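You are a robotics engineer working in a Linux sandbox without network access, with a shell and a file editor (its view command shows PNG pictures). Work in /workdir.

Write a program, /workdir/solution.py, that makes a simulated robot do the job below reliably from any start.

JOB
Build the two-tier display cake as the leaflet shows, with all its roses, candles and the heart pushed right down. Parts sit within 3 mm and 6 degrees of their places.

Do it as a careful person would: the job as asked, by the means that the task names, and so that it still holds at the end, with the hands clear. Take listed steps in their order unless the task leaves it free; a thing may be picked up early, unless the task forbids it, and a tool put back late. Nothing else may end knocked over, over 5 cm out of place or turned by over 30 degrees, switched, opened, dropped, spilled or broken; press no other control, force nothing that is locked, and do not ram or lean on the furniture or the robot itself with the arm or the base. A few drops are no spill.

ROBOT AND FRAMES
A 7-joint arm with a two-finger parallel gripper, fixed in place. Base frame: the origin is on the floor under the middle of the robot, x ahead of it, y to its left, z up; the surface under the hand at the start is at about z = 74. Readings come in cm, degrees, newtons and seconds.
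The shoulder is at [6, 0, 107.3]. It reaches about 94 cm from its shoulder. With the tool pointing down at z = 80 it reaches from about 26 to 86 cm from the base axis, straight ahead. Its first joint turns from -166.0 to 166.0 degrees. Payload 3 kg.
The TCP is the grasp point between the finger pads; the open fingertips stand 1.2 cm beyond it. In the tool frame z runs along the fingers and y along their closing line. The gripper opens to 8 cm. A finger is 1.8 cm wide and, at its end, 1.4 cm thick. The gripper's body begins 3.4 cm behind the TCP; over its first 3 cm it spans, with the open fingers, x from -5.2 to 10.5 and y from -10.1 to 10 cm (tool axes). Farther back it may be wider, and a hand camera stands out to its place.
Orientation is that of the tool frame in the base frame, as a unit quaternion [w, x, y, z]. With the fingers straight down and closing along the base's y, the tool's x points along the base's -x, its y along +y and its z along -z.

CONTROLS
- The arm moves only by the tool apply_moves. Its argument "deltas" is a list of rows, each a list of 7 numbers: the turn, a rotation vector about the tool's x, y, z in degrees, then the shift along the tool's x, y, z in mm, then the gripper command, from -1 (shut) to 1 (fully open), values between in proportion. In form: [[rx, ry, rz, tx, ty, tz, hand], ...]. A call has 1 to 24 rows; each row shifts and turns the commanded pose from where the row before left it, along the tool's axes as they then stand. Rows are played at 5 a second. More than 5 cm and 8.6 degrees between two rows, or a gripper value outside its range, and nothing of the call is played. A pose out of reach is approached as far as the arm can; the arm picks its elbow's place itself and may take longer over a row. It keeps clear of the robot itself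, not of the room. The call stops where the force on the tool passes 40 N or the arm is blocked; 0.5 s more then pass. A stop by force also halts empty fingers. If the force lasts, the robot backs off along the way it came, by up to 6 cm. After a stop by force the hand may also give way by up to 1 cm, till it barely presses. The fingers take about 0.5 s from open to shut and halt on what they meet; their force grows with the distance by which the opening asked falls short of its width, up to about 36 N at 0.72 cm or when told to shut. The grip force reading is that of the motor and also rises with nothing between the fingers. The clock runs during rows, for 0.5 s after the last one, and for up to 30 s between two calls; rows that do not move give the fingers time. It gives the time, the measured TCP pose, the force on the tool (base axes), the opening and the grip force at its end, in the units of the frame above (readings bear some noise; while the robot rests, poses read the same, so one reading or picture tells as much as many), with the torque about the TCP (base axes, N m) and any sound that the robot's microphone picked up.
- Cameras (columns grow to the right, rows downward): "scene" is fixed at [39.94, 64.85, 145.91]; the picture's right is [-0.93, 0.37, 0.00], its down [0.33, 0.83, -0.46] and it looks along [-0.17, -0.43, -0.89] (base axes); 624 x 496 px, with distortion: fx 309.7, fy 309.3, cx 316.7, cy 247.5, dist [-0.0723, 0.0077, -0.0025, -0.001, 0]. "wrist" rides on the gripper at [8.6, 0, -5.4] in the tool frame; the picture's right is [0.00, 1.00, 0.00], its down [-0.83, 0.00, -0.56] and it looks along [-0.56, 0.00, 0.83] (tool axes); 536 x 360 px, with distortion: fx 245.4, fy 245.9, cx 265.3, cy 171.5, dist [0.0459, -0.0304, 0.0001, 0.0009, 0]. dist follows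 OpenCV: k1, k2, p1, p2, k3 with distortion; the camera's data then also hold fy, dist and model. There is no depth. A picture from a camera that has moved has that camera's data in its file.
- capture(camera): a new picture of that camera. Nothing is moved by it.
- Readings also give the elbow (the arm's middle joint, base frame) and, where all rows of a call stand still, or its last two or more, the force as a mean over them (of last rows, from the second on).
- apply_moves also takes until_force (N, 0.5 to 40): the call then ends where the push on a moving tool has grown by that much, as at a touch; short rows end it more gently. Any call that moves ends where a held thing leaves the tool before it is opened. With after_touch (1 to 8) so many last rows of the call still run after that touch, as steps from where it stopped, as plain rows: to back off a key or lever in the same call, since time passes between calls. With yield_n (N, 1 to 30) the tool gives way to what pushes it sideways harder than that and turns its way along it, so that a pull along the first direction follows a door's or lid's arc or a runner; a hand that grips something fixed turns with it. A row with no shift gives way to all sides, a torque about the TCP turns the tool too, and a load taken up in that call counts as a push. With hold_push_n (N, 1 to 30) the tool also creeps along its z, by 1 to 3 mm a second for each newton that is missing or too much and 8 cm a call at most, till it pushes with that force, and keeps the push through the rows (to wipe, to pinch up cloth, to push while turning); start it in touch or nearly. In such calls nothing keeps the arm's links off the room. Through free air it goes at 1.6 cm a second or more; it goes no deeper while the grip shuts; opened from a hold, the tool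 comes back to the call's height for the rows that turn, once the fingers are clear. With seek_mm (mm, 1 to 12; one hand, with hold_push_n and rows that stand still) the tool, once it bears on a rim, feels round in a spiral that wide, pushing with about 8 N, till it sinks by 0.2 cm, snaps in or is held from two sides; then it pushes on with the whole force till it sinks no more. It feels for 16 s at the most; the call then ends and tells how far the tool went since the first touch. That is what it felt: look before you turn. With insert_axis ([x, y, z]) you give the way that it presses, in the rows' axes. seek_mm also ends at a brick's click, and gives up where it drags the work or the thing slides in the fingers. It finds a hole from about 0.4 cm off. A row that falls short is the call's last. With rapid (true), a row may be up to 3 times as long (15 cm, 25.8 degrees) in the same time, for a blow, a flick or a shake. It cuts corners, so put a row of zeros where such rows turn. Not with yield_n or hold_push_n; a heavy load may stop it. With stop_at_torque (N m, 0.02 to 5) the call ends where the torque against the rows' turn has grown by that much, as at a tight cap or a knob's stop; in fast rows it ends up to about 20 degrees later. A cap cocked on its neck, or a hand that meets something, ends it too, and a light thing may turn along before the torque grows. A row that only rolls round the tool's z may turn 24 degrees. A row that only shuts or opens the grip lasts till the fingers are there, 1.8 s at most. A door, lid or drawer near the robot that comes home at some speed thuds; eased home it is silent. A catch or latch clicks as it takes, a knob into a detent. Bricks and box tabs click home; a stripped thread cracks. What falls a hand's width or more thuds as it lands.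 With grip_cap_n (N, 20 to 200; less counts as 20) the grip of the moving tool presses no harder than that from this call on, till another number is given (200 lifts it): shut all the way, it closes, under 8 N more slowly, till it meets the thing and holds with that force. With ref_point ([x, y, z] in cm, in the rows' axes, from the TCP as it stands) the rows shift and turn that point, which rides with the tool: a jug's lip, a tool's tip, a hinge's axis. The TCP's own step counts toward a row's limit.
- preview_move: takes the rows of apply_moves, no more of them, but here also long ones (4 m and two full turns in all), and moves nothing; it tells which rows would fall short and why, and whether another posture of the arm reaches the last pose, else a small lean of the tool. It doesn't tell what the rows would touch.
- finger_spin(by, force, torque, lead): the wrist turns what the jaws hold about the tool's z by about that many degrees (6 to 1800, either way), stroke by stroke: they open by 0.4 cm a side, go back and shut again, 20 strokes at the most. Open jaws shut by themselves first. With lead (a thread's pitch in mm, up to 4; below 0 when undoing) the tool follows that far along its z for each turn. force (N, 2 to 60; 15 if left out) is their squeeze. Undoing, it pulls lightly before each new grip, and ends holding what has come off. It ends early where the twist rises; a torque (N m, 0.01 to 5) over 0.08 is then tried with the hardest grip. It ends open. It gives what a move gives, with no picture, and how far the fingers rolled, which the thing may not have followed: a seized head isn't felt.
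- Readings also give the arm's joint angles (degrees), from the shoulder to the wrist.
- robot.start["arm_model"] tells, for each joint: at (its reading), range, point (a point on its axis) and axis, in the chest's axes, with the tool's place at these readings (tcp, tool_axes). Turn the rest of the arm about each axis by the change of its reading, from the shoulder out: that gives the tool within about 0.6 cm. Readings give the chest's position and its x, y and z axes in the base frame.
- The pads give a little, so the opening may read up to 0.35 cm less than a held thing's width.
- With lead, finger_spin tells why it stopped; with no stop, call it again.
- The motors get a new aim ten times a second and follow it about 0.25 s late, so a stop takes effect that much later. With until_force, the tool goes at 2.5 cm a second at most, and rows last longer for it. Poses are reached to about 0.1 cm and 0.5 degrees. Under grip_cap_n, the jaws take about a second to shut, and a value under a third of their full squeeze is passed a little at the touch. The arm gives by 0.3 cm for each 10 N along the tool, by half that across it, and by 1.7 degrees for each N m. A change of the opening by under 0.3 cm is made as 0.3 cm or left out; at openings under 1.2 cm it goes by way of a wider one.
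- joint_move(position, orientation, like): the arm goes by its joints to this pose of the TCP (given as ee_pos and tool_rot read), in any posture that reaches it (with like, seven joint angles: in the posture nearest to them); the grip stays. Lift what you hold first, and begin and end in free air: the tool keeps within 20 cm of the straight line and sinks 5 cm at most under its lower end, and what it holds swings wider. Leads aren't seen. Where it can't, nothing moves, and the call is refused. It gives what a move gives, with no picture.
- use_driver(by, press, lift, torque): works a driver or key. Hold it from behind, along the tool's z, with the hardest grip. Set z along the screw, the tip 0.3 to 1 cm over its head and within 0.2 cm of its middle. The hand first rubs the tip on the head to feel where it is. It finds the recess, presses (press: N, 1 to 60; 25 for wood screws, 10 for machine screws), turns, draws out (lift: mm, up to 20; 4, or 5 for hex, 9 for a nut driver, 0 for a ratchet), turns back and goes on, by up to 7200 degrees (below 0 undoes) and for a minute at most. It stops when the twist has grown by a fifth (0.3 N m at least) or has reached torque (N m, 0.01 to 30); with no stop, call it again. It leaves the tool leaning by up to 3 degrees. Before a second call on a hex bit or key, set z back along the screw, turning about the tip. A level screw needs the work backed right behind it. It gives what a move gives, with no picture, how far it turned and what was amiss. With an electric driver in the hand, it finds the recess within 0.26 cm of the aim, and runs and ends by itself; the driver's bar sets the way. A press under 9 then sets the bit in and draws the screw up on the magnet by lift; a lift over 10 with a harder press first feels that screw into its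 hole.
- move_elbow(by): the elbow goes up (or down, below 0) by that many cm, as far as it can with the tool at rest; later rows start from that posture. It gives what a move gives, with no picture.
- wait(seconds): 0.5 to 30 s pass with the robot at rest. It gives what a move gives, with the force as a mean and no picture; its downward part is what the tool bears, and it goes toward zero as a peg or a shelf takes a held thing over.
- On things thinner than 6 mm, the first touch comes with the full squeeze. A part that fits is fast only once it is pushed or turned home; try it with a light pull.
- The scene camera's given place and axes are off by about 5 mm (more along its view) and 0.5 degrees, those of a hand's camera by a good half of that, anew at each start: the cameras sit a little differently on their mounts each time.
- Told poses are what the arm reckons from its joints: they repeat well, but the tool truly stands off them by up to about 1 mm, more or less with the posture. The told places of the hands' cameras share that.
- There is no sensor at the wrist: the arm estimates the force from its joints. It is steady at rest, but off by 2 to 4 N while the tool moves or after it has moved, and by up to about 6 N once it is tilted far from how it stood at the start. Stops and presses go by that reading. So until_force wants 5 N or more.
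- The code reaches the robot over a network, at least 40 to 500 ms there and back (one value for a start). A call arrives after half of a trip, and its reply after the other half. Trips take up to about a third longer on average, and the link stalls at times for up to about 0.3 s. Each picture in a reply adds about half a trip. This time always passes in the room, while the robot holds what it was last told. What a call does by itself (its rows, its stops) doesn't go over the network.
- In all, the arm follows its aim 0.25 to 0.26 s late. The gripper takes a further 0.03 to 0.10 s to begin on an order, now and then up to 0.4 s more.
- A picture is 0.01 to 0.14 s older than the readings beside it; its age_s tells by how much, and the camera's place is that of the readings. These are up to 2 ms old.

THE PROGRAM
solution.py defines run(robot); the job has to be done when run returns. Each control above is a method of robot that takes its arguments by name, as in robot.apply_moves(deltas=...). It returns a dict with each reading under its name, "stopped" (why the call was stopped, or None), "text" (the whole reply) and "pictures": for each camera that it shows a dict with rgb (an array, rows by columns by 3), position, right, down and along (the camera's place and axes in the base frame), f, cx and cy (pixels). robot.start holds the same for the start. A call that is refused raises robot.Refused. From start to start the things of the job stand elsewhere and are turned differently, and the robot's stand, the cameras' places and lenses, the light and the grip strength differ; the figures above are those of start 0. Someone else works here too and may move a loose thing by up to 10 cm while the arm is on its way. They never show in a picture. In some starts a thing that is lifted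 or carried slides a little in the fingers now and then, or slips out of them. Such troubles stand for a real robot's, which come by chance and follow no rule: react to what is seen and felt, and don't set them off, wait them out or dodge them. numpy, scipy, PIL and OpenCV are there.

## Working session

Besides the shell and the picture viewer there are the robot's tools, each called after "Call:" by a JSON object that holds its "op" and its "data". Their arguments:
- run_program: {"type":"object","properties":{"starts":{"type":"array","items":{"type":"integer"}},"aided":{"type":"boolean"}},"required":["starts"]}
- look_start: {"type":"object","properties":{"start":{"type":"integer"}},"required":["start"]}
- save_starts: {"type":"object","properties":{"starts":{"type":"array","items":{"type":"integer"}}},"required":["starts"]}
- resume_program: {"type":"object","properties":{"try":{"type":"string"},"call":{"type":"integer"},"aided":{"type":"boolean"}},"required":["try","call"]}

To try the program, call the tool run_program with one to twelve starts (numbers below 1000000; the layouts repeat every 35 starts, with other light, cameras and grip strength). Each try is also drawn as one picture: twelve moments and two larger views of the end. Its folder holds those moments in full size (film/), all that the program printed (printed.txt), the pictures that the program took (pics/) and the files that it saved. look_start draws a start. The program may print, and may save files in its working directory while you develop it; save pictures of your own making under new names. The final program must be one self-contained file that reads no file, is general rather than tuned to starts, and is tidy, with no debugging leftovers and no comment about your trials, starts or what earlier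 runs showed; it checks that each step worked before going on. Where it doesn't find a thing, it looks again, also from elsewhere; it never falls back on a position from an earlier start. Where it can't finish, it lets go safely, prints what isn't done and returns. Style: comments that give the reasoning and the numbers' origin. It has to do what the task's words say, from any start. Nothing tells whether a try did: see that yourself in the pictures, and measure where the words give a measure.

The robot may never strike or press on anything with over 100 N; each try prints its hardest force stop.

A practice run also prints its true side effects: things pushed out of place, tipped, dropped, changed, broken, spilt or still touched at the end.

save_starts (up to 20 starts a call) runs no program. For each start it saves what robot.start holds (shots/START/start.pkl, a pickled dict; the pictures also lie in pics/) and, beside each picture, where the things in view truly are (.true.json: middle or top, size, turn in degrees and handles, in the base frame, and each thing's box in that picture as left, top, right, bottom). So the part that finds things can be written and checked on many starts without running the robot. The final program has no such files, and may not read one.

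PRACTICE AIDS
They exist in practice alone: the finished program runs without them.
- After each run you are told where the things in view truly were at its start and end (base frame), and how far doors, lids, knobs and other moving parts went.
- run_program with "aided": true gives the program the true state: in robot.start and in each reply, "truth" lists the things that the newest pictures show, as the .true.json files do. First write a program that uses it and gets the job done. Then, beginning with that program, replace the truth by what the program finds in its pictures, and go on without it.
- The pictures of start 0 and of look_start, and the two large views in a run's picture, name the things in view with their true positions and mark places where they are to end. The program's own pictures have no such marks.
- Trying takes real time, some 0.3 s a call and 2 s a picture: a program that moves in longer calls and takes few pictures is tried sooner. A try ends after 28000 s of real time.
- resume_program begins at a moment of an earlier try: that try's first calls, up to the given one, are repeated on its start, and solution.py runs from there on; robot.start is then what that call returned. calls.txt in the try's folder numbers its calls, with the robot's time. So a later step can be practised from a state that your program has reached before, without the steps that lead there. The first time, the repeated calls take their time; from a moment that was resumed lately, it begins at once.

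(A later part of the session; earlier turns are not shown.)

View /workdir/runs/082_start326/film.png

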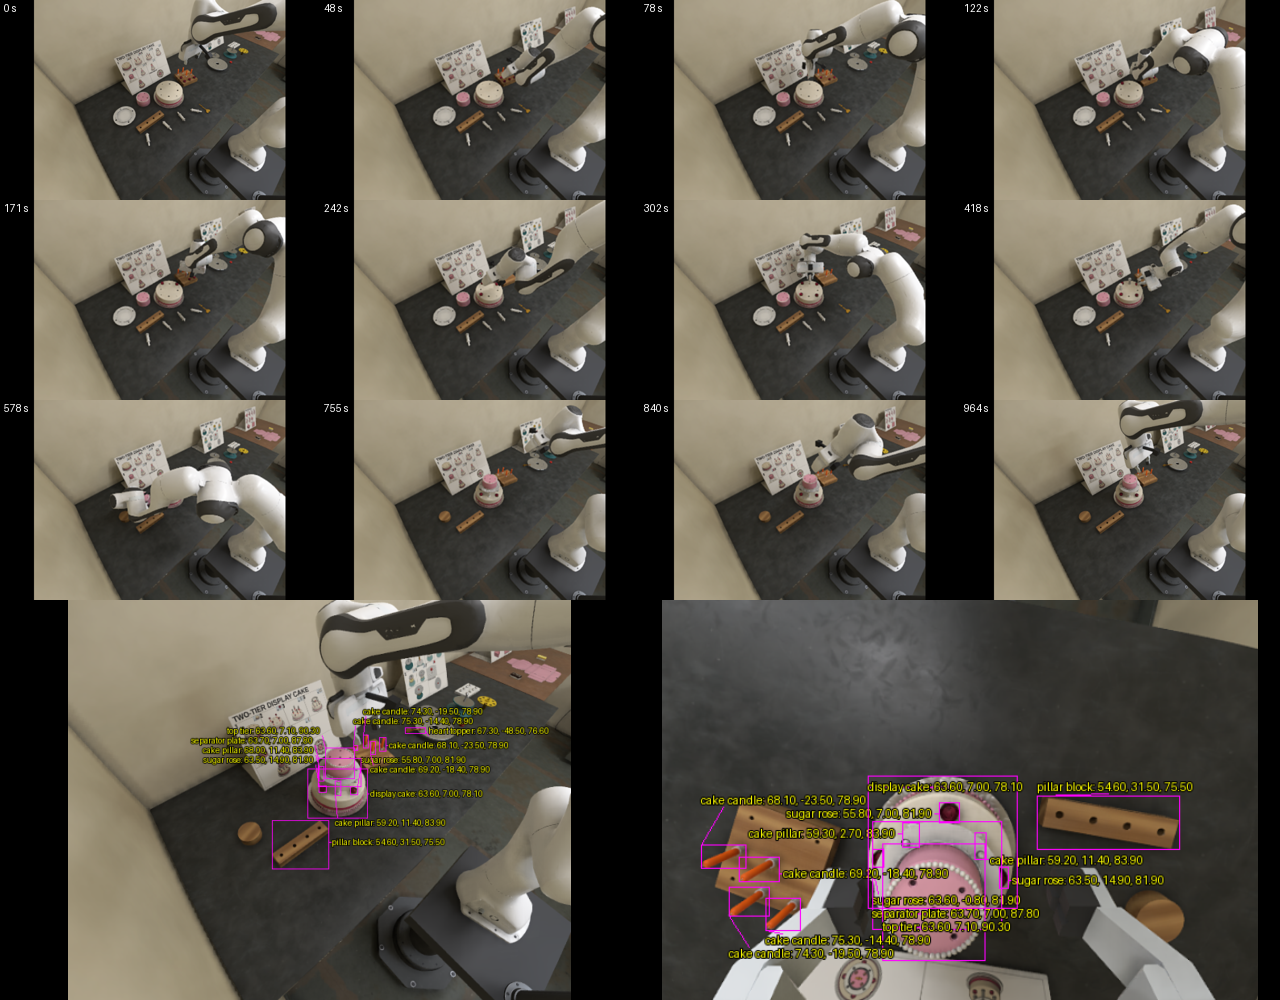

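```bash
cd /workdir && sed -n 1414,1836p solution.py
```

```text
class Eyes:
    """Takes the pictures and keeps the scene up to date with them."""

    def __init__(self, arm, pilot, scene):
        self.arm, self.pilot, self.scene = arm, pilot, scene
        self.mount, self.gains = np.zeros(6), np.ones(3)
        self.vanished = []  # parts as they were last known
        self.doubted = []  # places at which a neighbour was missed: one new survey settles each
        self.refuted = []  # places at which a close look did not find the part that was expected
        self.side_walls = []

    def look(self, past_load=False):
        arm = self.arm
        picture = arm.robot.capture(camera="wrist")["pictures"]["wrist"]
        view = View(picture, self.mount, self.gains)
        view.hide_fingers(arm.p, arm.R, arm.width)
        if past_load and self.scene.held:
            view.hidden |= view.shadow(self.scene.held.moved(arm.p, arm.R).bodies, 5)
        return view

    def look_at(self, target, distance, slants=(0, 15, 30), avoid=(), wide=None):
        for extra in (0, 4, 9, 16):
            pose = self.pilot.viewpoint(target, distance + extra, slants, avoid, wide)
            if pose:
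                self.pilot.travel(*pose)
                return self.look(past_load=True)
        raise Setback("no place to look at %s from" % np.round(target))

    def overview(self, places, distance=44):
        """Views from above places that are given across and beyond the cake."""
        views, cake = [], self.scene.cake
        for across, beyond in places:
            target = cake.point([across, beyond, 0])
            try:
                views.append(self.look_at(target, distance, wide=cake.R[:, 0]))
            except Setback:
                # Some of these places may be out of reach; a stop, though, is for the job.
                self.arm.must(not self.arm.stopped)
        if not views:
            raise Setback("the hand can't get high over the table")
        return views

    def set_cake(self, centre, yaw):
        """The cake's frame has its y along the row of holes that leads away from the robot."""
        toward = self.scene.fixtures[0].R[:, 1] if self.scene.fixtures else centre - SHOULDER
        yaw = azimuth(toward) - 90 + wrap(yaw - azimuth(toward), 90)
        self.scene.stack = [Thing("cake", at_height(centre, TABLE), turn(UP, yaw))]

    def fixed_view(self):
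        return View(self.arm.robot.capture(camera="scene")["pictures"]["scene"])

    def find_cake(self, views):
        """Takes the cake from the best of some views, in which six of its eight holes must show."""
        spot, score = max(map(spot_cake, views), key=lambda found: found[1])
        ahead = azimuth(spot[0] if score > 3.5 else self.arm.p)
        for side in (0, 35, -35, 70, -70):
            if score > 5.5:
                break
            # The room is not known yet: the hand stays near the base, and its camera looks out.
            out = heading(ahead + side)
            p, R = at_height(SHOULDER + 33 * out, TABLE + 40), frame(-UP, -out)
            if best_posture(p, R) is not None:
                self.pilot.travel(p, R, best_posture(p, R))
                spot, score = max(map(spot_cake, (self.look(), self.fixed_view())),
                                  key=lambda found: found[1])
        if score <= 5.5:
            raise Setback("the cake is not seen")
        self.set_cake(*spot)

    def get_bearings(self):
        """Finds the cake, the leaflet and the walls, and calibrates the hand camera."""
        arm, scene = self.arm, self.scene
        fixed = self.fixed_view()
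        scene.walls = [Can(fixed.place - 2 * UP, fixed.place + 10 * UP, 6)]
        self.find_cake([fixed, self.look()])
        # Until the walls have been seen, the arm keeps to the width that the kit is spread over.
        scene.walls += [wall(scene.cake, side, 54) for side in (1, -1)]
        views = self.overview([(0, -4)])
        self.find_cake(views)
        leaflet = find_leaflet(views, scene.cake)
        scene.fixtures = [leaflet] if leaflet else []
        view = self.look_at(scene.cake.point(UP * CAKE_HEIGHT), 22)
        self.find_cake([view])
        # The cake's bare middle is the grey card: in plain light it reads (200, 188, 166).
        top = scene.cake.point(UP * CAKE_HEIGHT)
        cream = np.median(Sheet(top, 2.5, 0.25).draw(view, view.rgb)[0], (0, 1)) / self.gains
        gains = np.array([200, 188, 166]) / cream
        self.gains = gains / gains.mean() * np.clip(gains.mean(), 0.85, 1.25)
        # Four views, the hand rolled a quarter turn between them, tell mount from place.
        p, R = top + 9 * UP, frame(-UP, SHOULDER - top)
        R = R @ turn(UP, 100 - best_posture(p, R)[6])
        self.pilot.travel(p, R, best_posture(p, R))
        views = [self.look()]
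        for _ in range(3):
            arm.must(arm.glide(p, arm.R @ turn(UP, -90), turn_pace=20))
            views.append(self.look())
        self.mount, centre, yaw, miss = calibrate(views, top, scene.cake.yaw)
        if miss > 0.8:
            self.mount = np.zeros(6)
            raise Setback("the views of the cake don't agree")
        self.set_cake(centre, yaw)

    # ---- the loose things ---------------------------------------------------------------

    def missing(self, kind):
        scene = self.scene
        have = scene.mounted(kind) + scene.lying_about(kind)
        return KIT[kind] - len(have) - bool(scene.held and scene.held.kind == kind)

    def credible(self, fit):
        """A light rim can pass for a part: where a close look said no, more proof is wanted."""
        doubts = sum(dist(fit.thing.middle, place) < 4 for place in self.refuted)
        return convincing(fit, 0.87 + 0.08 * min(doubts, 2))

    def adopt(self, fits, pieces=None):
        """Adds the best of some fits to the scene, as far as such things are missing."""
        for fit in sorted(filter(self.credible, fits), key=lambda fit: -fit.merit):
            thing = fit.thing
            if self.missing(thing.kind) > 0 and not overlap(thing, self.scene.things(), pieces) \
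                    and thing.corners[:, 2].min() > TABLE - 0.5:
                self.scene.loose.append(thing)

    def find(self, kind, views, known):
        """Adds the things of a kind that the views show where they were, or on the table."""
        scene = self.scene
        fits = [Fit(thing, views, ON_SURFACE, scene.solids()) for thing in known
                if thing.kind == kind and self.missing(kind) > 0]
        # What shows only weakly in its old place has to compete with the finds of a new search.
        self.adopt([fit for fit in fits if fit.support > 0.8])
        if self.missing(kind) > 0:
            # The robot's own white base is in the pictures, too.
            guesses = [guess for guess in search(kind, views, scene.things(), scene.cake.p, 64)
                       if np.linalg.norm(guess.p[:2]) > 24]
            spans = WIDE if kind in HOLDERS else NEAR
            self.adopt(fits + [Fit(guess, views, ON_SURFACE, scene.solids(), spans)
                               for guess in guesses[:3 * self.missing(kind) + 3]])

    def find_standing(self, views):
        """Adds the roses and candles that stand in the block's holes."""
        scene = self.scene
        for block in scene.lying_about("block"):
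            fits = [max((Fit(Thing(kind, site), views, STANDING, scene.solids())
                         for kind in ("rose", "candle")), key=lambda fit: fit.merit)
                    for site in block.point(BLOCK_SITES)]
            for fit in sorted(filter(convincing, fits), key=lambda fit: -fit.merit):
                if self.missing(fit.thing.kind) > 0:
                    scene.loose.append(fit.thing)

    def survey(self):
        """Looks over the whole table, and again from nearer places while a part is missing."""
        scene, views, known = self.scene, [], self.scene.loose
        for places, distance in (([(0, -4), (-28, -4), (26, -6)], 44),
                                 ([(14, 13), (-14, 13), (-36, 6), (-18, -22), (18, -22)], 34)):
            views += self.overview(places, distance)
            self.track_cake(views)
            # What fell on the cake shows too little from up here: only a close look strikes it off.
            scene.loose = [thing for thing in known if thing.middle[2] > CAKE_TOP]
            for kind in KIT:
                self.find(kind, views, known)
                if kind == "block":
                    self.find_standing(views)
                if kind == "riser" and self.missing(kind):
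                    # It is hidden under the plate.
                    scene.loose += [Thing(kind, at_height(plate.p, TABLE))
                                    for plate in scene.lying_about("plate")
                                    if TABLE + 1 < plate.p[2] < TABLE + 5]
            self.side_walls = self.side_walls or find_walls(views, scene.cake)
            scene.walls[1:] = self.side_walls or scene.walls[1:]
            if not any(self.missing(kind) for kind in LEAFLET_ORDER):
                break
        self.vanished += [thing for thing in known if not overlap(thing, scene.loose)]

    def hunt(self, kind, place, guesses=()):
        """Looks from three sides for a part near a place: it may lie on or against something."""
        scene, views = self.scene, []
        heights = {"block": 3, "bar": 3, **{name: HOLES[name][0] for name in HOLES}}
        tops = sorted(thing.p[2] + heights[thing.kind] for thing in scene.things()
                      if thing.kind in heights and apart(thing.middle, place) < 12)
        middle = (max(tops, default=TABLE) - TABLE) / 2
        for slants in ((0, 15, 30), (30, 40, 20), (30, 40, 20)):
            views.append(self.look_at(at_height(place, TABLE + middle), 27 + middle, slants,
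                                      [view.place for view in views]))
        guesses = list(guesses)
        for surface in [TABLE, TABLE + 1.5] + tops:
            guesses += search(kind, views, scene.things(), place, 16, surface, 0.12)[:2]
        if kind == "rose":
            # Its round head tells little of how it lies.
            ways = [np.eye(3)] + [frame(heading(a) + 0.5 * UP) for a in range(0, 360, 45)]
            guesses += [Thing(kind, guess.point(UP * 3.3) - 3.3 * R[:, 2], R)
                        for guess in guesses[::2] for R in ways]
        else:
            guesses += [guess.moved(0, turn(heading(guess.yaw), by), guess.middle)
                        for guess in guesses for by in (-30, 30)]
        fits = [Fit(guess, views, ANY_POSE, scene.solids(), (14, 10) + WIDE) for guess in guesses]
        # Only its main piece has to be free: its spike may have gone into a hole.
        self.adopt(sorted(fits, key=lambda fit: -fit.merit)[:5], pieces=1)

    def find_again(self, part, guesses=()):
        """Finds a part that fell or was laid down: it may have rolled."""
        self.vanished.append(part)
        self.hunt(part.kind, part.middle, [part, *guesses])
        if self.missing(part.kind):
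            self.survey()
        return self.scene.nearest(part)

    def seek(self, kind):
        """The last resort: close looks where such a part was, on the cake, and all round it."""
        scene = self.scene
        places = [thing.middle for thing in self.vanished[::-1] if thing.kind == kind][:3]
        places += [thing.p for thing in scene.lying_about("block") + [scene.cake]]
        places += [scene.cake.p + 24 * heading(a) for a in range(0, 360, 45)]
        for place in places:
            try:
                self.hunt(kind, place)
            except Setback:
                self.arm.must(not self.arm.stopped)
            if scene.lying_about(kind):
                return
        raise Setback("no %s is to be seen" % kind)

    def refit(self, thing, views, slack, but=None):
        """A known thing fitted anew. On the white plate, the tier shows best by its holes."""
        marks = hole_marks(thing, views[0]) if thing in self.scene.mounted("tier") else None
        return Fit(thing, views, slack, self.scene.solids((thing, but)), WIDE, marks=marks)

    def confirm(self, thing, views, by_holes=True):
        """A loose part as near views show it, unless hidden; a setback if it isn't there."""
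        spin = 0.4 if abs(thing.axis[2]) < 0.95 or thing.kind == "block" else 0.001
        slack = STANDING if upright(thing) else ON_SURFACE * [0.4, 0.4, 1, 1, 1, spin]
        fit = self.refit(thing, views, slack)
        if fit.count < GLIMPSE:
            return thing
        # The tier's holes are checked as well, so that half of its outline will do.
        if not (convincing(fit) or thing.kind == "tier" and by_holes and fit.support > 0.45):
            if thing.middle[2] > CAKE_TOP and thing in self.scene.loose:
                self.scene.loose.remove(thing)
                self.vanished.append(thing)
            elif thing.kind in SPIKED and not upright(thing):
                self.refuted.append(thing.middle)
            raise Setback("the %s is not where it was" % thing.kind)
        seen = self.by_holes(fit.thing, views[-1]) if by_holes else fit.thing
        return self.scene.replace(thing, seen)

    def by_holes(self, thing, view):
        """The plate's and the tier's turn show only in their holes, which also place them best."""
        if thing.kind not in HOLES:
            return thing
        view, (height, holes, bores) = view.in_frame_of(thing), HOLES[thing.kind]
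        turns = range(-45, 45, 2)
        holes, pixels, _, yaw = sight_holes(view, UP * height, 0.0, holes, bores, 0.6, turns)
        if len(holes) < (2 if thing.kind == "plate" else 4):
            raise Setback("the %s's holes are not seen" % thing.kind)
        # The plate's rim is a better mark of its middle than its two to four holes.
        anchor = 200 if thing.kind == "plate" else 0

        def misses(x):
            return [*hole_misses(view, holes, pixels, at_height(x, height), x[2]), *anchor * x[:2]]

        fit = least_squares(misses, [0, 0, yaw])
        return Thing(thing.kind, thing.point(level(fit.x)), thing.R @ turn(UP, fit.x[2]))

    def inspect(self, part):
        """A loose part as a close look shows it."""
        scene = self.scene
        top = at_height(part.middle, part.corners[:, 2].max())
        view = self.look_at(top, 19, (25, 35, 15) if part.kind == "candle" else (0, 15, 30))
        if part.kind == "pillar":
            # End for end, a pillar looks much the same from afar: its collars change places.
            turned = part.moved(0, turn(UP, 180), part.point(UP * 4.96))
            fits = [self.refit(guess, [view], ON_SURFACE * 0.4, part) for guess in (part, turned)]
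            part = scene.replace(part, max(fits, key=lambda fit: fit.merit).thing)
        part = self.confirm(part, [view])
        self.check_neighbours(part, view)
        return part

    def check_neighbours(self, part, view):
        """Measures the things within the hand's sweep anew; a setback if one has been moved."""
        for other in self.scene.loose:
            # The riser hides under the plate, and what stands in the block goes with that.
            if other is part or other.kind == "riser" or upright(other) \
                    or dist(other.middle, part.middle) > 22:
                continue
            fit = self.refit(other, [view], ON_SURFACE * [0.2, 0.2, 1, 1, 1, 0.2])
            if fit.count < 40 or any(dist(other.middle, place) < 1 for place in self.doubted):
                continue
            if not convincing(fit, 0.6) or dist(fit.thing.middle, other.middle) > 1.5:
                self.doubted.append(other.middle)
                raise Setback("the %s has been moved" % other.kind)
            if convincing(fit):
                self.scene.replace(other, fit.thing)

    # ---- the cake and what stands on it -------------------------------------------------

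    def track_cake(self, views, trust=0.0):
        """Follows the cake, by its outline, if someone has moved it. Tells whether so.

        A slighter shift may be a nudge or the picture's error: the share `trust` of it is taken.
        """
        scene = self.scene
        others = [thing for thing in scene.things() if thing not in scene.stack]
        screens = [solid for thing in scene.things((scene.cake,)) for solid in thing.solids]
        slack = ON_SURFACE * [1, 1, 1, 1, 1, 0.01]
        fit = Fit(scene.cake, views, slack, screens)
        if fit.support < 0.6:
            guesses = search("cake", views, others, scene.cake.p, 14)[:3]
            fits = [fit] + [Fit(guess, views, slack) for guess in guesses]
            fit = max(fits, key=lambda fit: fit.merit)
        moved = fit.support > 0.45 and dist(fit.thing.p, scene.cake.p) > 0.7
        if moved or trust and fit.support > 0.9:
            scene.move_stack((fit.thing.p - scene.cake.p) * (1 if moved else trust))
        return moved

    def landmarks(self, view, turns):
        """Pairs of where marks on the top of the stack were thought to be and are seen."""
        scene = self.scene
        for plate in scene.mounted("plate"):
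            if not scene.mounted("tier"):
                fit = Fit(plate, [view], np.array([0.5, 0.5, 0.02, 0.2, 0.2, 0.1]))
                return [(plate.p, fit.thing.p)] if fit.support > 0.6 else []
        base = (scene.mounted("tier") or [scene.cake])[0]
        height, holes, bores = HOLES[base.kind]
        top, pairs = base.point(UP * height), []
        parts = [thing for thing in scene.stack if abs(thing.p[2] + 2.5 - top[2]) < 1]
        free = np.array([all(apart(part.p, mouth) > 1 for part in parts)
                         for mouth in base.point(holes)])
        if free.any():
            sights = sight_holes(view, top, base.yaw, holes[free], bores[free], 0.8, turns)
            for hole, pixel in zip(*sights[:2]):
                mouth = base.point(hole + UP * height)
                depth = spot_points(view, mouth[None])[0, 2]
                pairs.append((mouth, view.on_level(pixel, depth)[0]))
        if len(pairs) < 2 + (base is scene.cake):
            # Most holes are filled by now: the roses serve instead, or the candles and the rim.
            on_tier = [base] + scene.mounted("candle")
            for thing in scene.mounted("rose") if base is scene.cake else on_tier:
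                fit = Fit(thing, [view], STANDING * [1, 1, 1, 0.1, 0.1, 1], scene.solids([thing]))
                if fit.support > 0.6:
                    pairs.append((thing.p, fit.thing.p))
        return pairs

    def locate_stack(self):
        """Measures, from straight above, where the top of the stack is now; returns the view."""
        scene, used, turns, carried = self.scene, [], range(-4, 5, 2), False
        for _ in range(4):
            base = (scene.mounted("tier") or scene.mounted("plate") or [scene.cake])[0]
            number = scene.stack.index(base)
            # From 14 cm the plate's rim stands out beyond the cake's, against the dark table.
            distance = {"cake": 22, "plate": 14, "tier": 17}[base.kind]
            view = self.look_at(base.point(UP * HOLES[base.kind][0]), distance, avoid=used)
            if base.kind != "plate" and self.track_cake([view], 0.5):
                self.turn_stack(view)
                carried = True
                continue
            pairs = self.landmarks(view, turns)
            if pairs:
                thought, seen = (np.array(side)[:, :2] for side in zip(*pairs))
                a, b = thought - thought.mean(0), seen - seen.mean(0)
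                # The 3 cm squared keep the turn as it was where there is but one mark.
                by = np.arctan2((a[:, 0] * b[:, 1] - a[:, 1] * b[:, 0]).sum(), (a * b).sum() + 3)
                if np.abs(b - a @ about_z(by)[:2, :2].T).max() < 0.25:
                    # A small shift is the top's own, within its play; the cake is far heavier.
                    shift = seen.mean(0) - thought.mean(0)
                    whole = carried or np.linalg.norm(shift) > 0.4
                    scene.move_stack(shift, np.degrees(by), at_height(thought.mean(0), 0),
                                     0 if whole else number)
                    return view
            used.append(view.place)
            carried |= self.track_cake(self.overview([(0, -4)]))
        raise Setback("the cake's holes are not found")

    def turn_stack(self, view):
        """After the cake was moved: the turn that puts its roses on red, else its holes on dark."""
        scene = self.scene
        base = (scene.mounted("tier") or [scene.cake])[0]
        if base is scene.cake and scene.mounted("rose"):
            heads = np.vstack([rose.bodies[0] for rose in scene.mounted("rose")]) - base.p
            by = max(range(-44, 45), key=lambda by: view.read(
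                view.classes["red"], view.project(base.p + heads @ turn(UP, by).T)).sum())
        else:
            height, holes, bores = HOLES[base.kind]
            by = lock_holes(view, view.rgb.mean(2), base.point(UP * height), base.yaw, holes, bores,
                            1.0, range(-44, 45, 2))[1] - base.yaw
        scene.move_stack(np.zeros(3), by, base.p)


# --------------------------------------------------------------------------------------
# Ways to hold the parts
# --------------------------------------------------------------------------------------

PAD = np.array([0.0, 0.0, 0.35])  # the middle of the finger pads, in the tool's frame

# opening: of the fingers before and after; widths: what the opening reads with the part held;
# squeeze: newtons; depth: from the mouth of its hole (or the top of pegs or ring) to its seat;
# spin: the turn after which it fits again.
Handling = namedtuple("Handling", "opening widths squeeze depth spin")
HANDLING = {"rose": Handling(3.6, (1.5, 2.8), 25, 2.4, 10),
            "pillar": Handling(3.2, (0.4, 2.3), 200, 2.45, 10),
            "plate": Handling(3.8, (0.12, 2.8), 200, 0.9, 90),
            "tier": Handling(5.56, (4.4, 5.45), 20, 0.8, 90),
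            "heart": Handling(2.4, (0.22, 0.75), 200, 2.4, 180),
            "candle": Handling(2.3, (0.8, 1.35), 25, 2.45, 10)}
# For the spiked parts: how far from the tip the pads sit, and the angles between the fingers
# and the spike, the handiest first. Parts that lie are taken aslant and stood up by the wrist.
SPIKED = {"rose": [(3.5, 0)] + [(3.85, lean) for lean in (14, 28, 42, 56)],
          "pillar": [(5.0, 50), (5.0, 42), (5.1, 57), (5.35, 64), (5.35, 72), (5.0, 34)],
          "heart": [(4.7, 55), (4.6, 47), (4.8, 63), (4.9, 72)],
          "candle": [(6.85, lean) for lean in (0, 12, 24, 36, 48, 60)]}
# Where else they can be held, just to move them: the distance from the tip and the thickness.
WAISTS = {"rose": [(3.4, 2.6)],
          "pillar": [(4.95, 1.7), (2.75, 2.2), (7.2, 2.2), (1.3, 1.0), (8.45, 0.8)],
          "heart": [(4.7, 0.5), (8.5, 3.5), (1.2, 0.5)],
          "candle": [(5.5, 1.1), (7.7, 1.1), (3.0, 1.5)]}


# How they are pushed where they lie: the distance of the centre of mass from the tip, and the
# places for the stick (from the tip, off the axis) with the angle of the push to the axis.
PUSHES = {"rose": (3.3, [(3.3, 1.55, 90), (4.4, 0, 180), (2.2, 0.65, 0)]),
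          "pillar": (4.6, [(4.6, 1.1, 90), (1.3, 0.75, 90), (7.2, 1.35, 90), (2.2, 0.92, 0),
                           (7.72, 0.85, 180)]),
          "heart": (7.3, [(6.2, 0.47, 90), (8.67, 2.0, 90), (3.6, 0.47, 90), (6.5, 0.65, 0),
                          (9.5, 0, 180), (3.0, 0.47, 160)]),
          "candle": (5.4, [(5.4, 0.8, 90), (7.9, 0.8, 90), (2.35, 0.65, 0)])}
```

```bash
cd /workdir && cat tmp/strip.py; ls runs/082_start326/pics | grep png | tr '\n' ' '; sed -n 370,400p runs/082_start326/calls.txt | tr '\n' ';'; sed -n 2039,2803p solution.py | head -330
```

```text
import glob,json,cv2,numpy as np,sys
fs=sorted(glob.glob('runs/*%s/pics/*_wrist.png'%sys.argv[1]))
sel=[f for f in fs if int(sys.argv[2])<=int(f.split('/')[-1].split('_')[0])<=int(sys.argv[3])]
ims=[]
for f in sel:
    im=cv2.resize(cv2.imread(f),(268,180),interpolation=cv2.INTER_AREA); cv2.putText(im,f.split('/')[-1][:3],(3,14),0,.5,(0,255,255),1); ims.append(im)
while len(ims)%5: ims.append(ims[0]*0)
cv2.imwrite('tmp/a.png',np.vstack([np.hstack(ims[i:i+5]) for i in range(0,len(ims),5)]))
000_scene.png 000_wrist.png 001_scene.png 002_wrist.png 004_wrist.png 007_wrist.png 009_wrist.png 012_wrist.png 014_wrist.png 016_wrist.png 019_wrist.png 021_wrist.png 025_wrist.png 028_wrist.png 033_wrist.png 043_wrist.png 047_wrist.png 060_wrist.png 063_wrist.png 067_wrist.png 080_wrist.png 084_wrist.png 095_wrist.png 098_wrist.png 104_wrist.png 114_wrist.png 118_wrist.png 130_wrist.png 132_wrist.png 136_wrist.png 145_wrist.png 148_wrist.png 159_wrist.png 162_wrist.png 166_wrist.png 177_wrist.png 181_wrist.png 191_wrist.png 199_wrist.png 204_wrist.png 214_wrist.png 221_wrist.png 232_wrist.png 239_wrist.png 242_wrist.png 252_wrist.png 259_wrist.png 269_wrist.png 276_wrist.png 281_wrist.png 293_wrist.png 302_wrist.png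 313_wrist.png 317_wrist.png 319_wrist.png 324_wrist.png 332_wrist.png 337_wrist.png 346_wrist.png 348_wrist.png 350_wrist.png 353_wrist.png 362_wrist.png 367_wrist.png 375_wrist.png 380_wrist.png 388_wrist.png 404_wrist.png 410_wrist.png 412_wrist.png 414_wrist.png 416_wrist.png 418_wrist.png 421_wrist.png 423_wrist.png 428_wrist.png 430_wrist.png 433_wrist.png 435_wrist.png 439_wrist.png 441_wrist.png 444_wrist.png 448_wrist.png 452_wrist.png 454_wrist.png 457_wrist.png 460_wrist.png 464_wrist.png 466_wrist.png 470_wrist.png 473_wrist.png 477_wrist.png 479_wrist.png 482_wrist.png 485_wrist.png 489_wrist.png 491_wrist.png 495_wrist.png 497_wrist.png 501_wrist.png 503_wrist.png 506_wrist.png 509_wrist.png 513_wrist.png 515_wrist.png 519_wrist.png 522_wrist.png 526_wrist.png 528_wrist.png 531_wrist.png 534_wrist.png 538_wrist.png 540_wrist.png 544_wrist.png 547_wrist.png 551_wrist.png 553_wrist.png 556_wrist.png 559_wrist.png 563_wrist.png 565_wrist.png 569_wrist.png 572_wrist.png 576_wrist.png 578_wrist.png 581_wrist.png 584_wrist.png 370 657.7 s apply_moves;371 657.8 s capture;372 661.5 s apply_moves;373 661.8 s capture;374 665.4 s apply_moves;375 668.9 s apply_moves;376 669.0 s capture;377 673.5 s joint_move;378 673.6 s capture;379 674.7 s apply_moves;380 677.8 s joint_move;381 679.8 s joint_move;382 679.9 s capture;383 683.6 s apply_moves;384 683.8 s capture;385 688.1 s apply_moves;386 691.6 s apply_moves;387 691.7 s capture;388 696.5 s joint_move;389 696.6 s capture;390 697.8 s apply_moves;391 699.9 s joint_move;392 701.7 s joint_move;393 701.8 s capture;394 704.4 s joint_move;395 704.5 s capture;396 708.1 s apply_moves;397 711.5 s apply_moves;398 711.6 s capture;399 715.0 s joint_move;400 716.8 s joint_move;class Job:
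    def __init__(self, robot):
        self.arm, self.scene = Arm(robot), Scene()
        self.pilot = Pilot(self.arm, self.scene)
        self.eyes = Eyes(self.arm, self.pilot, self.scene)
        self.calibrated = self.surveyed = False
        self.station = None  # where the hand is about to work
        self.astray = None  # a part that fell or was laid down, as it was last known
        self.failures = 0  # since a part was last taken or put in its place
        self.retaken = False  # whether this part was already laid down for its odd seat in the hand
        self.hemmed_in = []  # the places of parts for whose sake a candle was borrowed
        self.tried_early = []  # the places from which a part was to be moved before its turn
        self.missed = Counter()  # how often each of the PUSHES has gone wide

    # ---- where things go ----------------------------------------------------------------

    def lacking(self, kind):
        """The kinds that come before this one in the leaflet, once for each part still to go on."""
        return [other for other in LEAFLET_ORDER[:LEAFLET_ORDER.index(kind)]
                for _ in range(KIT[other] - len(self.scene.mounted(other)))]

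    def borrowed(self, kind):
        """A candle in the hand before its turn was in the way or is a rake: it goes back."""
        return kind == "candle" and bool(self.lacking(kind))

    @contextmanager
    def foreseen(self, kind):
        """For a while, the scene is as it will be when the turn of a kind has come."""
        scene, lacking = self.scene, self.lacking(kind)
        stack, loose = scene.stack, scene.loose
        scene.stack, scene.loose = list(stack), [one for one in loose if one.kind not in lacking]
        try:
            for other in lacking:
                scene.stack.append(self.seat(other))
            yield
        finally:
            scene.stack, scene.loose = stack, loose

    def seat(self, kind):
        """The place of the next part of a kind. Far holes come first, while they are free."""
        scene, cake = self.scene, self.scene.cake
        if self.borrowed(kind):
            blocks = scene.lying_about("block")
            free = [site for block in blocks for site in block.point(BLOCK_SITES)
                    if gap(site[None] + 3 * UP, scene.solids(blocks)) > 2.5]
            free.sort(key=lambda site: 2 * overreach(site) - dist(site, self.hemmed_in[-1]))
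            return Thing(kind, free[0]) if free else None
        if kind == "plate":
            height = CAKE_HEIGHT - HANDLING["pillar"].depth + PILLAR_SHOULDER
            return Thing(kind, cake.point(UP * height), cake.R)
        if kind == "tier":
            # Its ring leaves it 1.7 mm of play, of which 1 mm makes up for a plate off centre.
            floor = scene.mounted("plate")[0].point(UP * PLATE_FLOOR)
            return Thing(kind, floor + at_most(0.1, level(cake.p - floor)), cake.R)
        base = cake if kind in ("rose", "pillar") else scene.mounted("tier")[0]
        holes = {"rose": ROSE_HOLES, "pillar": PILLAR_HOLES, "heart": TIER_HOLES[:1],
                 "candle": TIER_HOLES[1:]}[kind] + UP * HOLES[base.kind][0]
        free = [hole for hole in holes if all(apart(base.point(hole), part.p) > 1
                                              for part in scene.mounted(kind))]
        mouth = base.point(max(free, key=lambda hole: hole @ base.R.T @ cake.R @ [0.3, 1, 0]))
        return Thing(kind, mouth - UP * HANDLING[kind].depth, cake.R)

    def pull(self, seat):
        """How far a spike, on its way into the light tier, is to draw that toward its ideal place.

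        The play of the plate on its pegs and of the tier in its ring adds up to over 3 mm.
        """
        if seat.kind not in ("heart", "candle") or self.borrowed(seat.kind):
            return np.zeros(3)
        ways = [level(ideal - seat.p) for ideal in self.scene.cake.point(TIER_HOLES)]
        return at_most(0.25, min(ways, key=np.linalg.norm))

    def placing(self, held, but=None):
        """The best station from which a part, held in this way, is put in its place.

        `but` is the part itself, where it still lies.
        """
        kind, scene = held.kind, self.scene
        seat, handling = self.seat(kind), HANDLING[kind]
        if not seat:
            return None
        poses = [(0, *pose_for(Thing(kind, seat.p, seat.R @ turn(UP, spin)), held))
                 for spin in range(0, 360, handling.spin)]
        if kind == "heart":
            # The hand leaves it backward, and must have the reach for that.
            poses = [(0, p, R) for _, p, R in poses if best_posture(p - 9 * R[:, 2], R) is not None]
        work = [thing for thing in scene.stack if thing.kind in HOLES] + scene.lying_about("block")
        work += [but] if but else []
        return self.pilot.choose(poses, handling.opening, work, handling.depth + 3.5)

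    def picking(self, part, grips, opening):
        """The best of some grips on a loose part."""
        work = [part] + [thing for thing in self.scene.things() if thing.kind not in SPIKED
                         and thing is not part and gap(part.corners, thing.solids) < 0.2]
        for plate in self.scene.lying_about("plate") if part.kind in SPIKED else ():
            # Lifted from under the plate's rim, a part would tip the plate off its riser.
            rise = plate.p[2] - part.middle[2]
            if rise > 0.5 and gap(part.corners + rise * UP, plate.solids) < 0.2:
                grips = [(cost + AWKWARD + HEMMED_IN, p, R) for cost, p, R in grips]
        return self.pilot.choose(grips, opening, work, 5.0)

    def plan(self, part):
        """The best grip by which a part can be both taken and put in place: (cost, station)."""
        opening = HANDLING[part.kind].opening
        if part.kind in SPIKED:
            styles = [(0.3 * rank, spiked_grips(part, height, lean, side), opening)
                      for rank, (height, lean) in enumerate(SPIKED[part.kind]) for side in (1, -1)]
        elif part.kind == "plate":
            styles = [(0, [grip], opening) for grip in rim_grips(part)]
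            styles.append((0, ring_grips(part), 2.0))
        else:
            styles = [(0, [grip], opening) for grip in tier_grips(part)]
        picks = [(prior, self.picking(part, *style)) for prior, *style in styles]
        best = (np.inf, None)
        for cost, pick in sorted(((prior + pick.cost, pick) for prior, pick in picks if pick),
                                 key=lambda option: option[0]):
            place = cost < best[0] and self.placing(part.seen_from(pick.p, pick.R), part)
            if place and cost + place.cost < best[0]:
                best = (cost + place.cost, pick)
        return best

    def plan_move(self, part, limit=np.inf):
        """The best of any grips on a part that has to be laid somewhere else first."""
        best = (limit, None)
        for opening, grips in odd_grips(part) if part.kind in SPIKED else ():
            pick = self.picking(part, [grip for grip in grips if grip[0] < best[0]], opening)
            cost = pick and pick.cost + 2 * self.shove(part, pick)
            if pick and cost < best[0]:
                best = (cost, pick)
        return best

    def shove(self, part, station):
        """How deep a part that is gripped askew would swing into its neighbours."""
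        swung = centred(part.seen_from(station.p, station.R)).moved(station.p, station.R)
        solids = self.scene.solids([part])
        return max(0, min(gap(part.corners, solids), 0) - gap(swung.corners, solids))

    # ---- taking -------------------------------------------------------------------------

    def approach(self, station):
        self.station = station
        self.pilot.travel(station.p + UP * station.rise, station.R, station.posture)

    def holding(self):
        return self.arm.width > HANDLING[self.scene.held.kind].widths[0]

    def fetch(self, kind):
        """Takes a part of a kind; one that lies awkwardly is laid down anew instead."""
        if not self.scene.lying_about(kind):
            self.eyes.seek(kind)
        parts = self.scene.lying_about(kind)
        costs = [min(self.plan(part)[0], 50) for part in parts]
        if min(costs) > AWKWARD:
            costs = np.minimum(costs, [AWKWARD + self.plan_move(part)[0] for part in parts])
        # Of parts that are all out of reach, each setback gives another one its turn.
        number = int(np.argmin(costs)) if min(costs) < 50 else self.failures % len(parts)
        part = self.eyes.inspect(parts[number])
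        if kind not in SPIKED:
            self.eyes.locate_stack()
        cost, pick = self.plan(part)
        if cost > AWKWARD:
            other_cost, other = self.plan_move(part)
            # Candles bar the hand within 12 cm, and the wrist of the stretched arm within 30.
            if min(cost - AWKWARD, other_cost) > HEMMED_IN \
                    and (self.rake(part) or self.make_room(part, 12 if pick or other else 30)):
                return
            if AWKWARD + other_cost < cost:
                self.pick(part, other, np.inf)
                return self.set_down()
        if pick:
            self.pick(part, pick, HANDLING[kind].widths[1])
        elif kind == "tier" or not self.lift_tier(part):
            raise Setback("the hand can't get at the %s" % kind)

    def pick(self, part, station, widest):
        arm, scene, kind = self.arm, self.scene, part.kind
        held = part.seen_from(station.p, station.R)
        arm.set_opening(station.opening)
        self.approach(station)
        # A last look, from the posture of the grasp: someone may have moved something.
        view = self.eyes.look()
        seen = self.eyes.confirm(part, [view], by_holes=kind == "tier")
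        self.eyes.check_neighbours(seen, view)
        if dist(seen.middle, part.middle) > 0.8:
            raise Setback("the %s has moved" % kind)
        part = seen
        p, R = pose_for(part, held)
        arm.must(arm.glide(p + UP, R, pace=0.5, until_force=10))
        arm.settle(p + UP, R)
        if kind == "tier":
            # Aimed 0.3 too deep, the fingertip bears on the hole's mouth with about 8 N.
            arm.glide(p - 0.3 * UP, R, pace=0.15)
            arm.opening = 4.0
            arm.play([[0] * 6] * 6, grip_cap_n=HANDLING[kind].squeeze)
        else:
            if arm.feel(p - arm.p, pace=0.15):
                if arm.p[2] > p[2] + 0.4:
                    raise Setback("the fingers met something above the %s" % kind)
                arm.shift(0.2 * UP, pace=0.2)
            arm.squeeze(HANDLING[kind].squeeze)
        held = part.seen_from(arm.p, arm.R)
        scene.held = centred(held) if kind in SPIKED else held
        if not self.holding() or arm.width > widest:
            scene.held = None
            arm.set_opening(station.opening)
            raise Setback("the fingers missed the %s" % kind)
        scene.loose.remove(part)
        self.station, self.failures = None, 0
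        arm.must(arm.shift(0.7 * UP, pace=0.1 if kind == "tier" else 0.25))
        arm.must(arm.shift((station.rise - 0.7) * UP, pace=1.0))
        if not self.holding():
            raise Setback("the %s slipped out" % kind)
        if kind not in SPIKED:
            self.check_grip(self.eyes.look())

    def check_grip(self, view, sunk=None):
        """Sees how the part sits in the fingers: the tier sags, and any part may slide or turn.

        `sunk` tells how much lower than was thought its tip has been felt to be. Returns whether
        the part could be made out.
        """
        arm, scene = self.arm, self.scene
        part = scene.held.moved(arm.p, arm.R)
        pad, still = arm.p + arm.R @ PAD, False
        if part.kind == "tier":
            fit = Fit(part, [view], np.array([0.2, 0.1, 0.2, 3, 3, 3]), (), WIDE, arm.R, pad,
                      hole_marks(part, view))
            moved = fit.support > 0.5
        elif sunk is not None:
            # With the tip's height known, one picture tells the rest well.
            fit = max((Fit(part.moved(0, turn(arm.R[:, 1], by), pad).moved(-sunk * UP), [view],
                           np.array([0.5, 0.5, 0.08, 4, 4, 4]), (), WIDE, pivot=part.p - sunk * UP)
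                       for by in (0, 6, -6, 12, -12)), key=lambda fit: fit.support)
            moved = fit.support > 0.7
        else:
            kept = Fit(part, [view], np.array([0.04] * 3 + [0.5] * 3), (), (2, 2), arm.R, pad)
            fit = kept if kept.support > 0.8 else slipped(part, view, arm.R, pad)
            # One picture tells depth less well than the grasp did: trust it only for a real slip.
            pixels = np.abs(view.project(fit.thing.corners) - view.project(part.corners)).max()
            moved = fit.support > max(0.8, kept.support + 0.2) and pixels > 4
            still = kept.support > 0.45
        if moved:
            scene.held = fit.thing.seen_from(arm.p, arm.R)
        return moved or still

    # ---- parts that the hand can't get at -----------------------------------------------

    def shut_in(self, part):
        """Whether the growing cake will bar the hand, 20 cm wide, from a pillar or the heart."""
        place = part.seen_from(self.scene.cake.p, self.scene.cake.R).middle
        if part.kind not in ("pillar", "heart") or place[1] < 0 or np.linalg.norm(place) > 25:
            return False
        with self.foreseen("plate" if part.kind == "pillar" else "heart"):
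            return not self.plan_move(part, HEMMED_IN)[1]

    def clear_behind(self):
        """While the cake is bare, moves out a part that it would shut in. Tells whether it tried.

        Each place gets two tries, and all together six; what stays is tried again in its turn.
        """
        if len(self.scene.stack) > 1 or len(self.tried_early) >= 6:
            return False
        for part in filter(self.shut_in, self.scene.loose):
            if sum(dist(part.middle, place) < 1 for place in self.tried_early) < 2:
                self.tried_early.append(part.middle)
                part = self.eyes.inspect(part)
                station = self.plan_move(part, HEMMED_IN)[1]
                if station:
                    self.pick(part, station, np.inf)
                    self.set_down()
                else:
                    self.rake(part)
                return True
        return False

    def borrowing(self, candles, lean=0, side=1):
        """The handiest of some standing candles and a grip on it, or None."""
        height, opening = SPIKED["candle"][0][0], HANDLING["candle"].opening
        picks = [(one, self.picking(one, spiked_grips(one, height, lean, side), opening))
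                 for one in filter(upright, candles)]
        if len(self.hemmed_in) >= 8 or not self.borrowed("candle"):
            return None
        return min((pick for pick in picks if pick[1]), key=lambda pick: pick[1].cost, default=None)

    def borrow(self, candle, station, part):
        """Takes a candle for the sake of a part."""
        self.hemmed_in.append(part.middle)
        self.pick(self.eyes.inspect(candle), station, HANDLING["candle"].widths[1])

    def make_room(self, part, radius):
        """Takes the candle that most bars the way to a part, to put it back farther off."""
        scene, costs = self.scene, {}
        for candle in scene.lying_about("candle"):
            distance = apart(candle.p, part.middle)
            if distance < radius:
                scene.loose.remove(candle)
                costs[candle] = min(self.plan(part)[0], 50) + distance / 10
                scene.loose.append(candle)
        for candle in sorted(costs, key=costs.get):
            loan = self.borrowing([candle])
            if loan:
                self.borrow(*loan, part)
                return True
        return False

    def lift_tier(self, part):
        """Takes the loose tier away from a part. Before its turn, it is laid down in the open."""
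        handling = HANDLING["tier"]
        for tier in self.scene.lying_about("tier"):
            if apart(tier.p, part.middle) < 16:
                tier = self.eyes.inspect(tier)
                station = self.picking(tier, tier_grips(tier), handling.opening)
                if station:
                    self.pick(tier, station, handling.widths[1])
                    return True
        return False

    def take_rake(self, part):
        """Takes a candle if, in thought, it frees a part. Held aslant, it reaches 3 cm farther."""
        scene = self.scene
        for lean, side in ((0, 1), (30, 1), (30, -1)):
            loan = self.borrowing(scene.lying_about("candle"), lean, side)
            if loan:
                candle, station = loan
                scene.held = candle.seen_from(station.p, station.R)
                helps = self.plan_push(part)
                scene.held = None
                if helps:
                    self.borrow(candle, station, part)
                    return True
```

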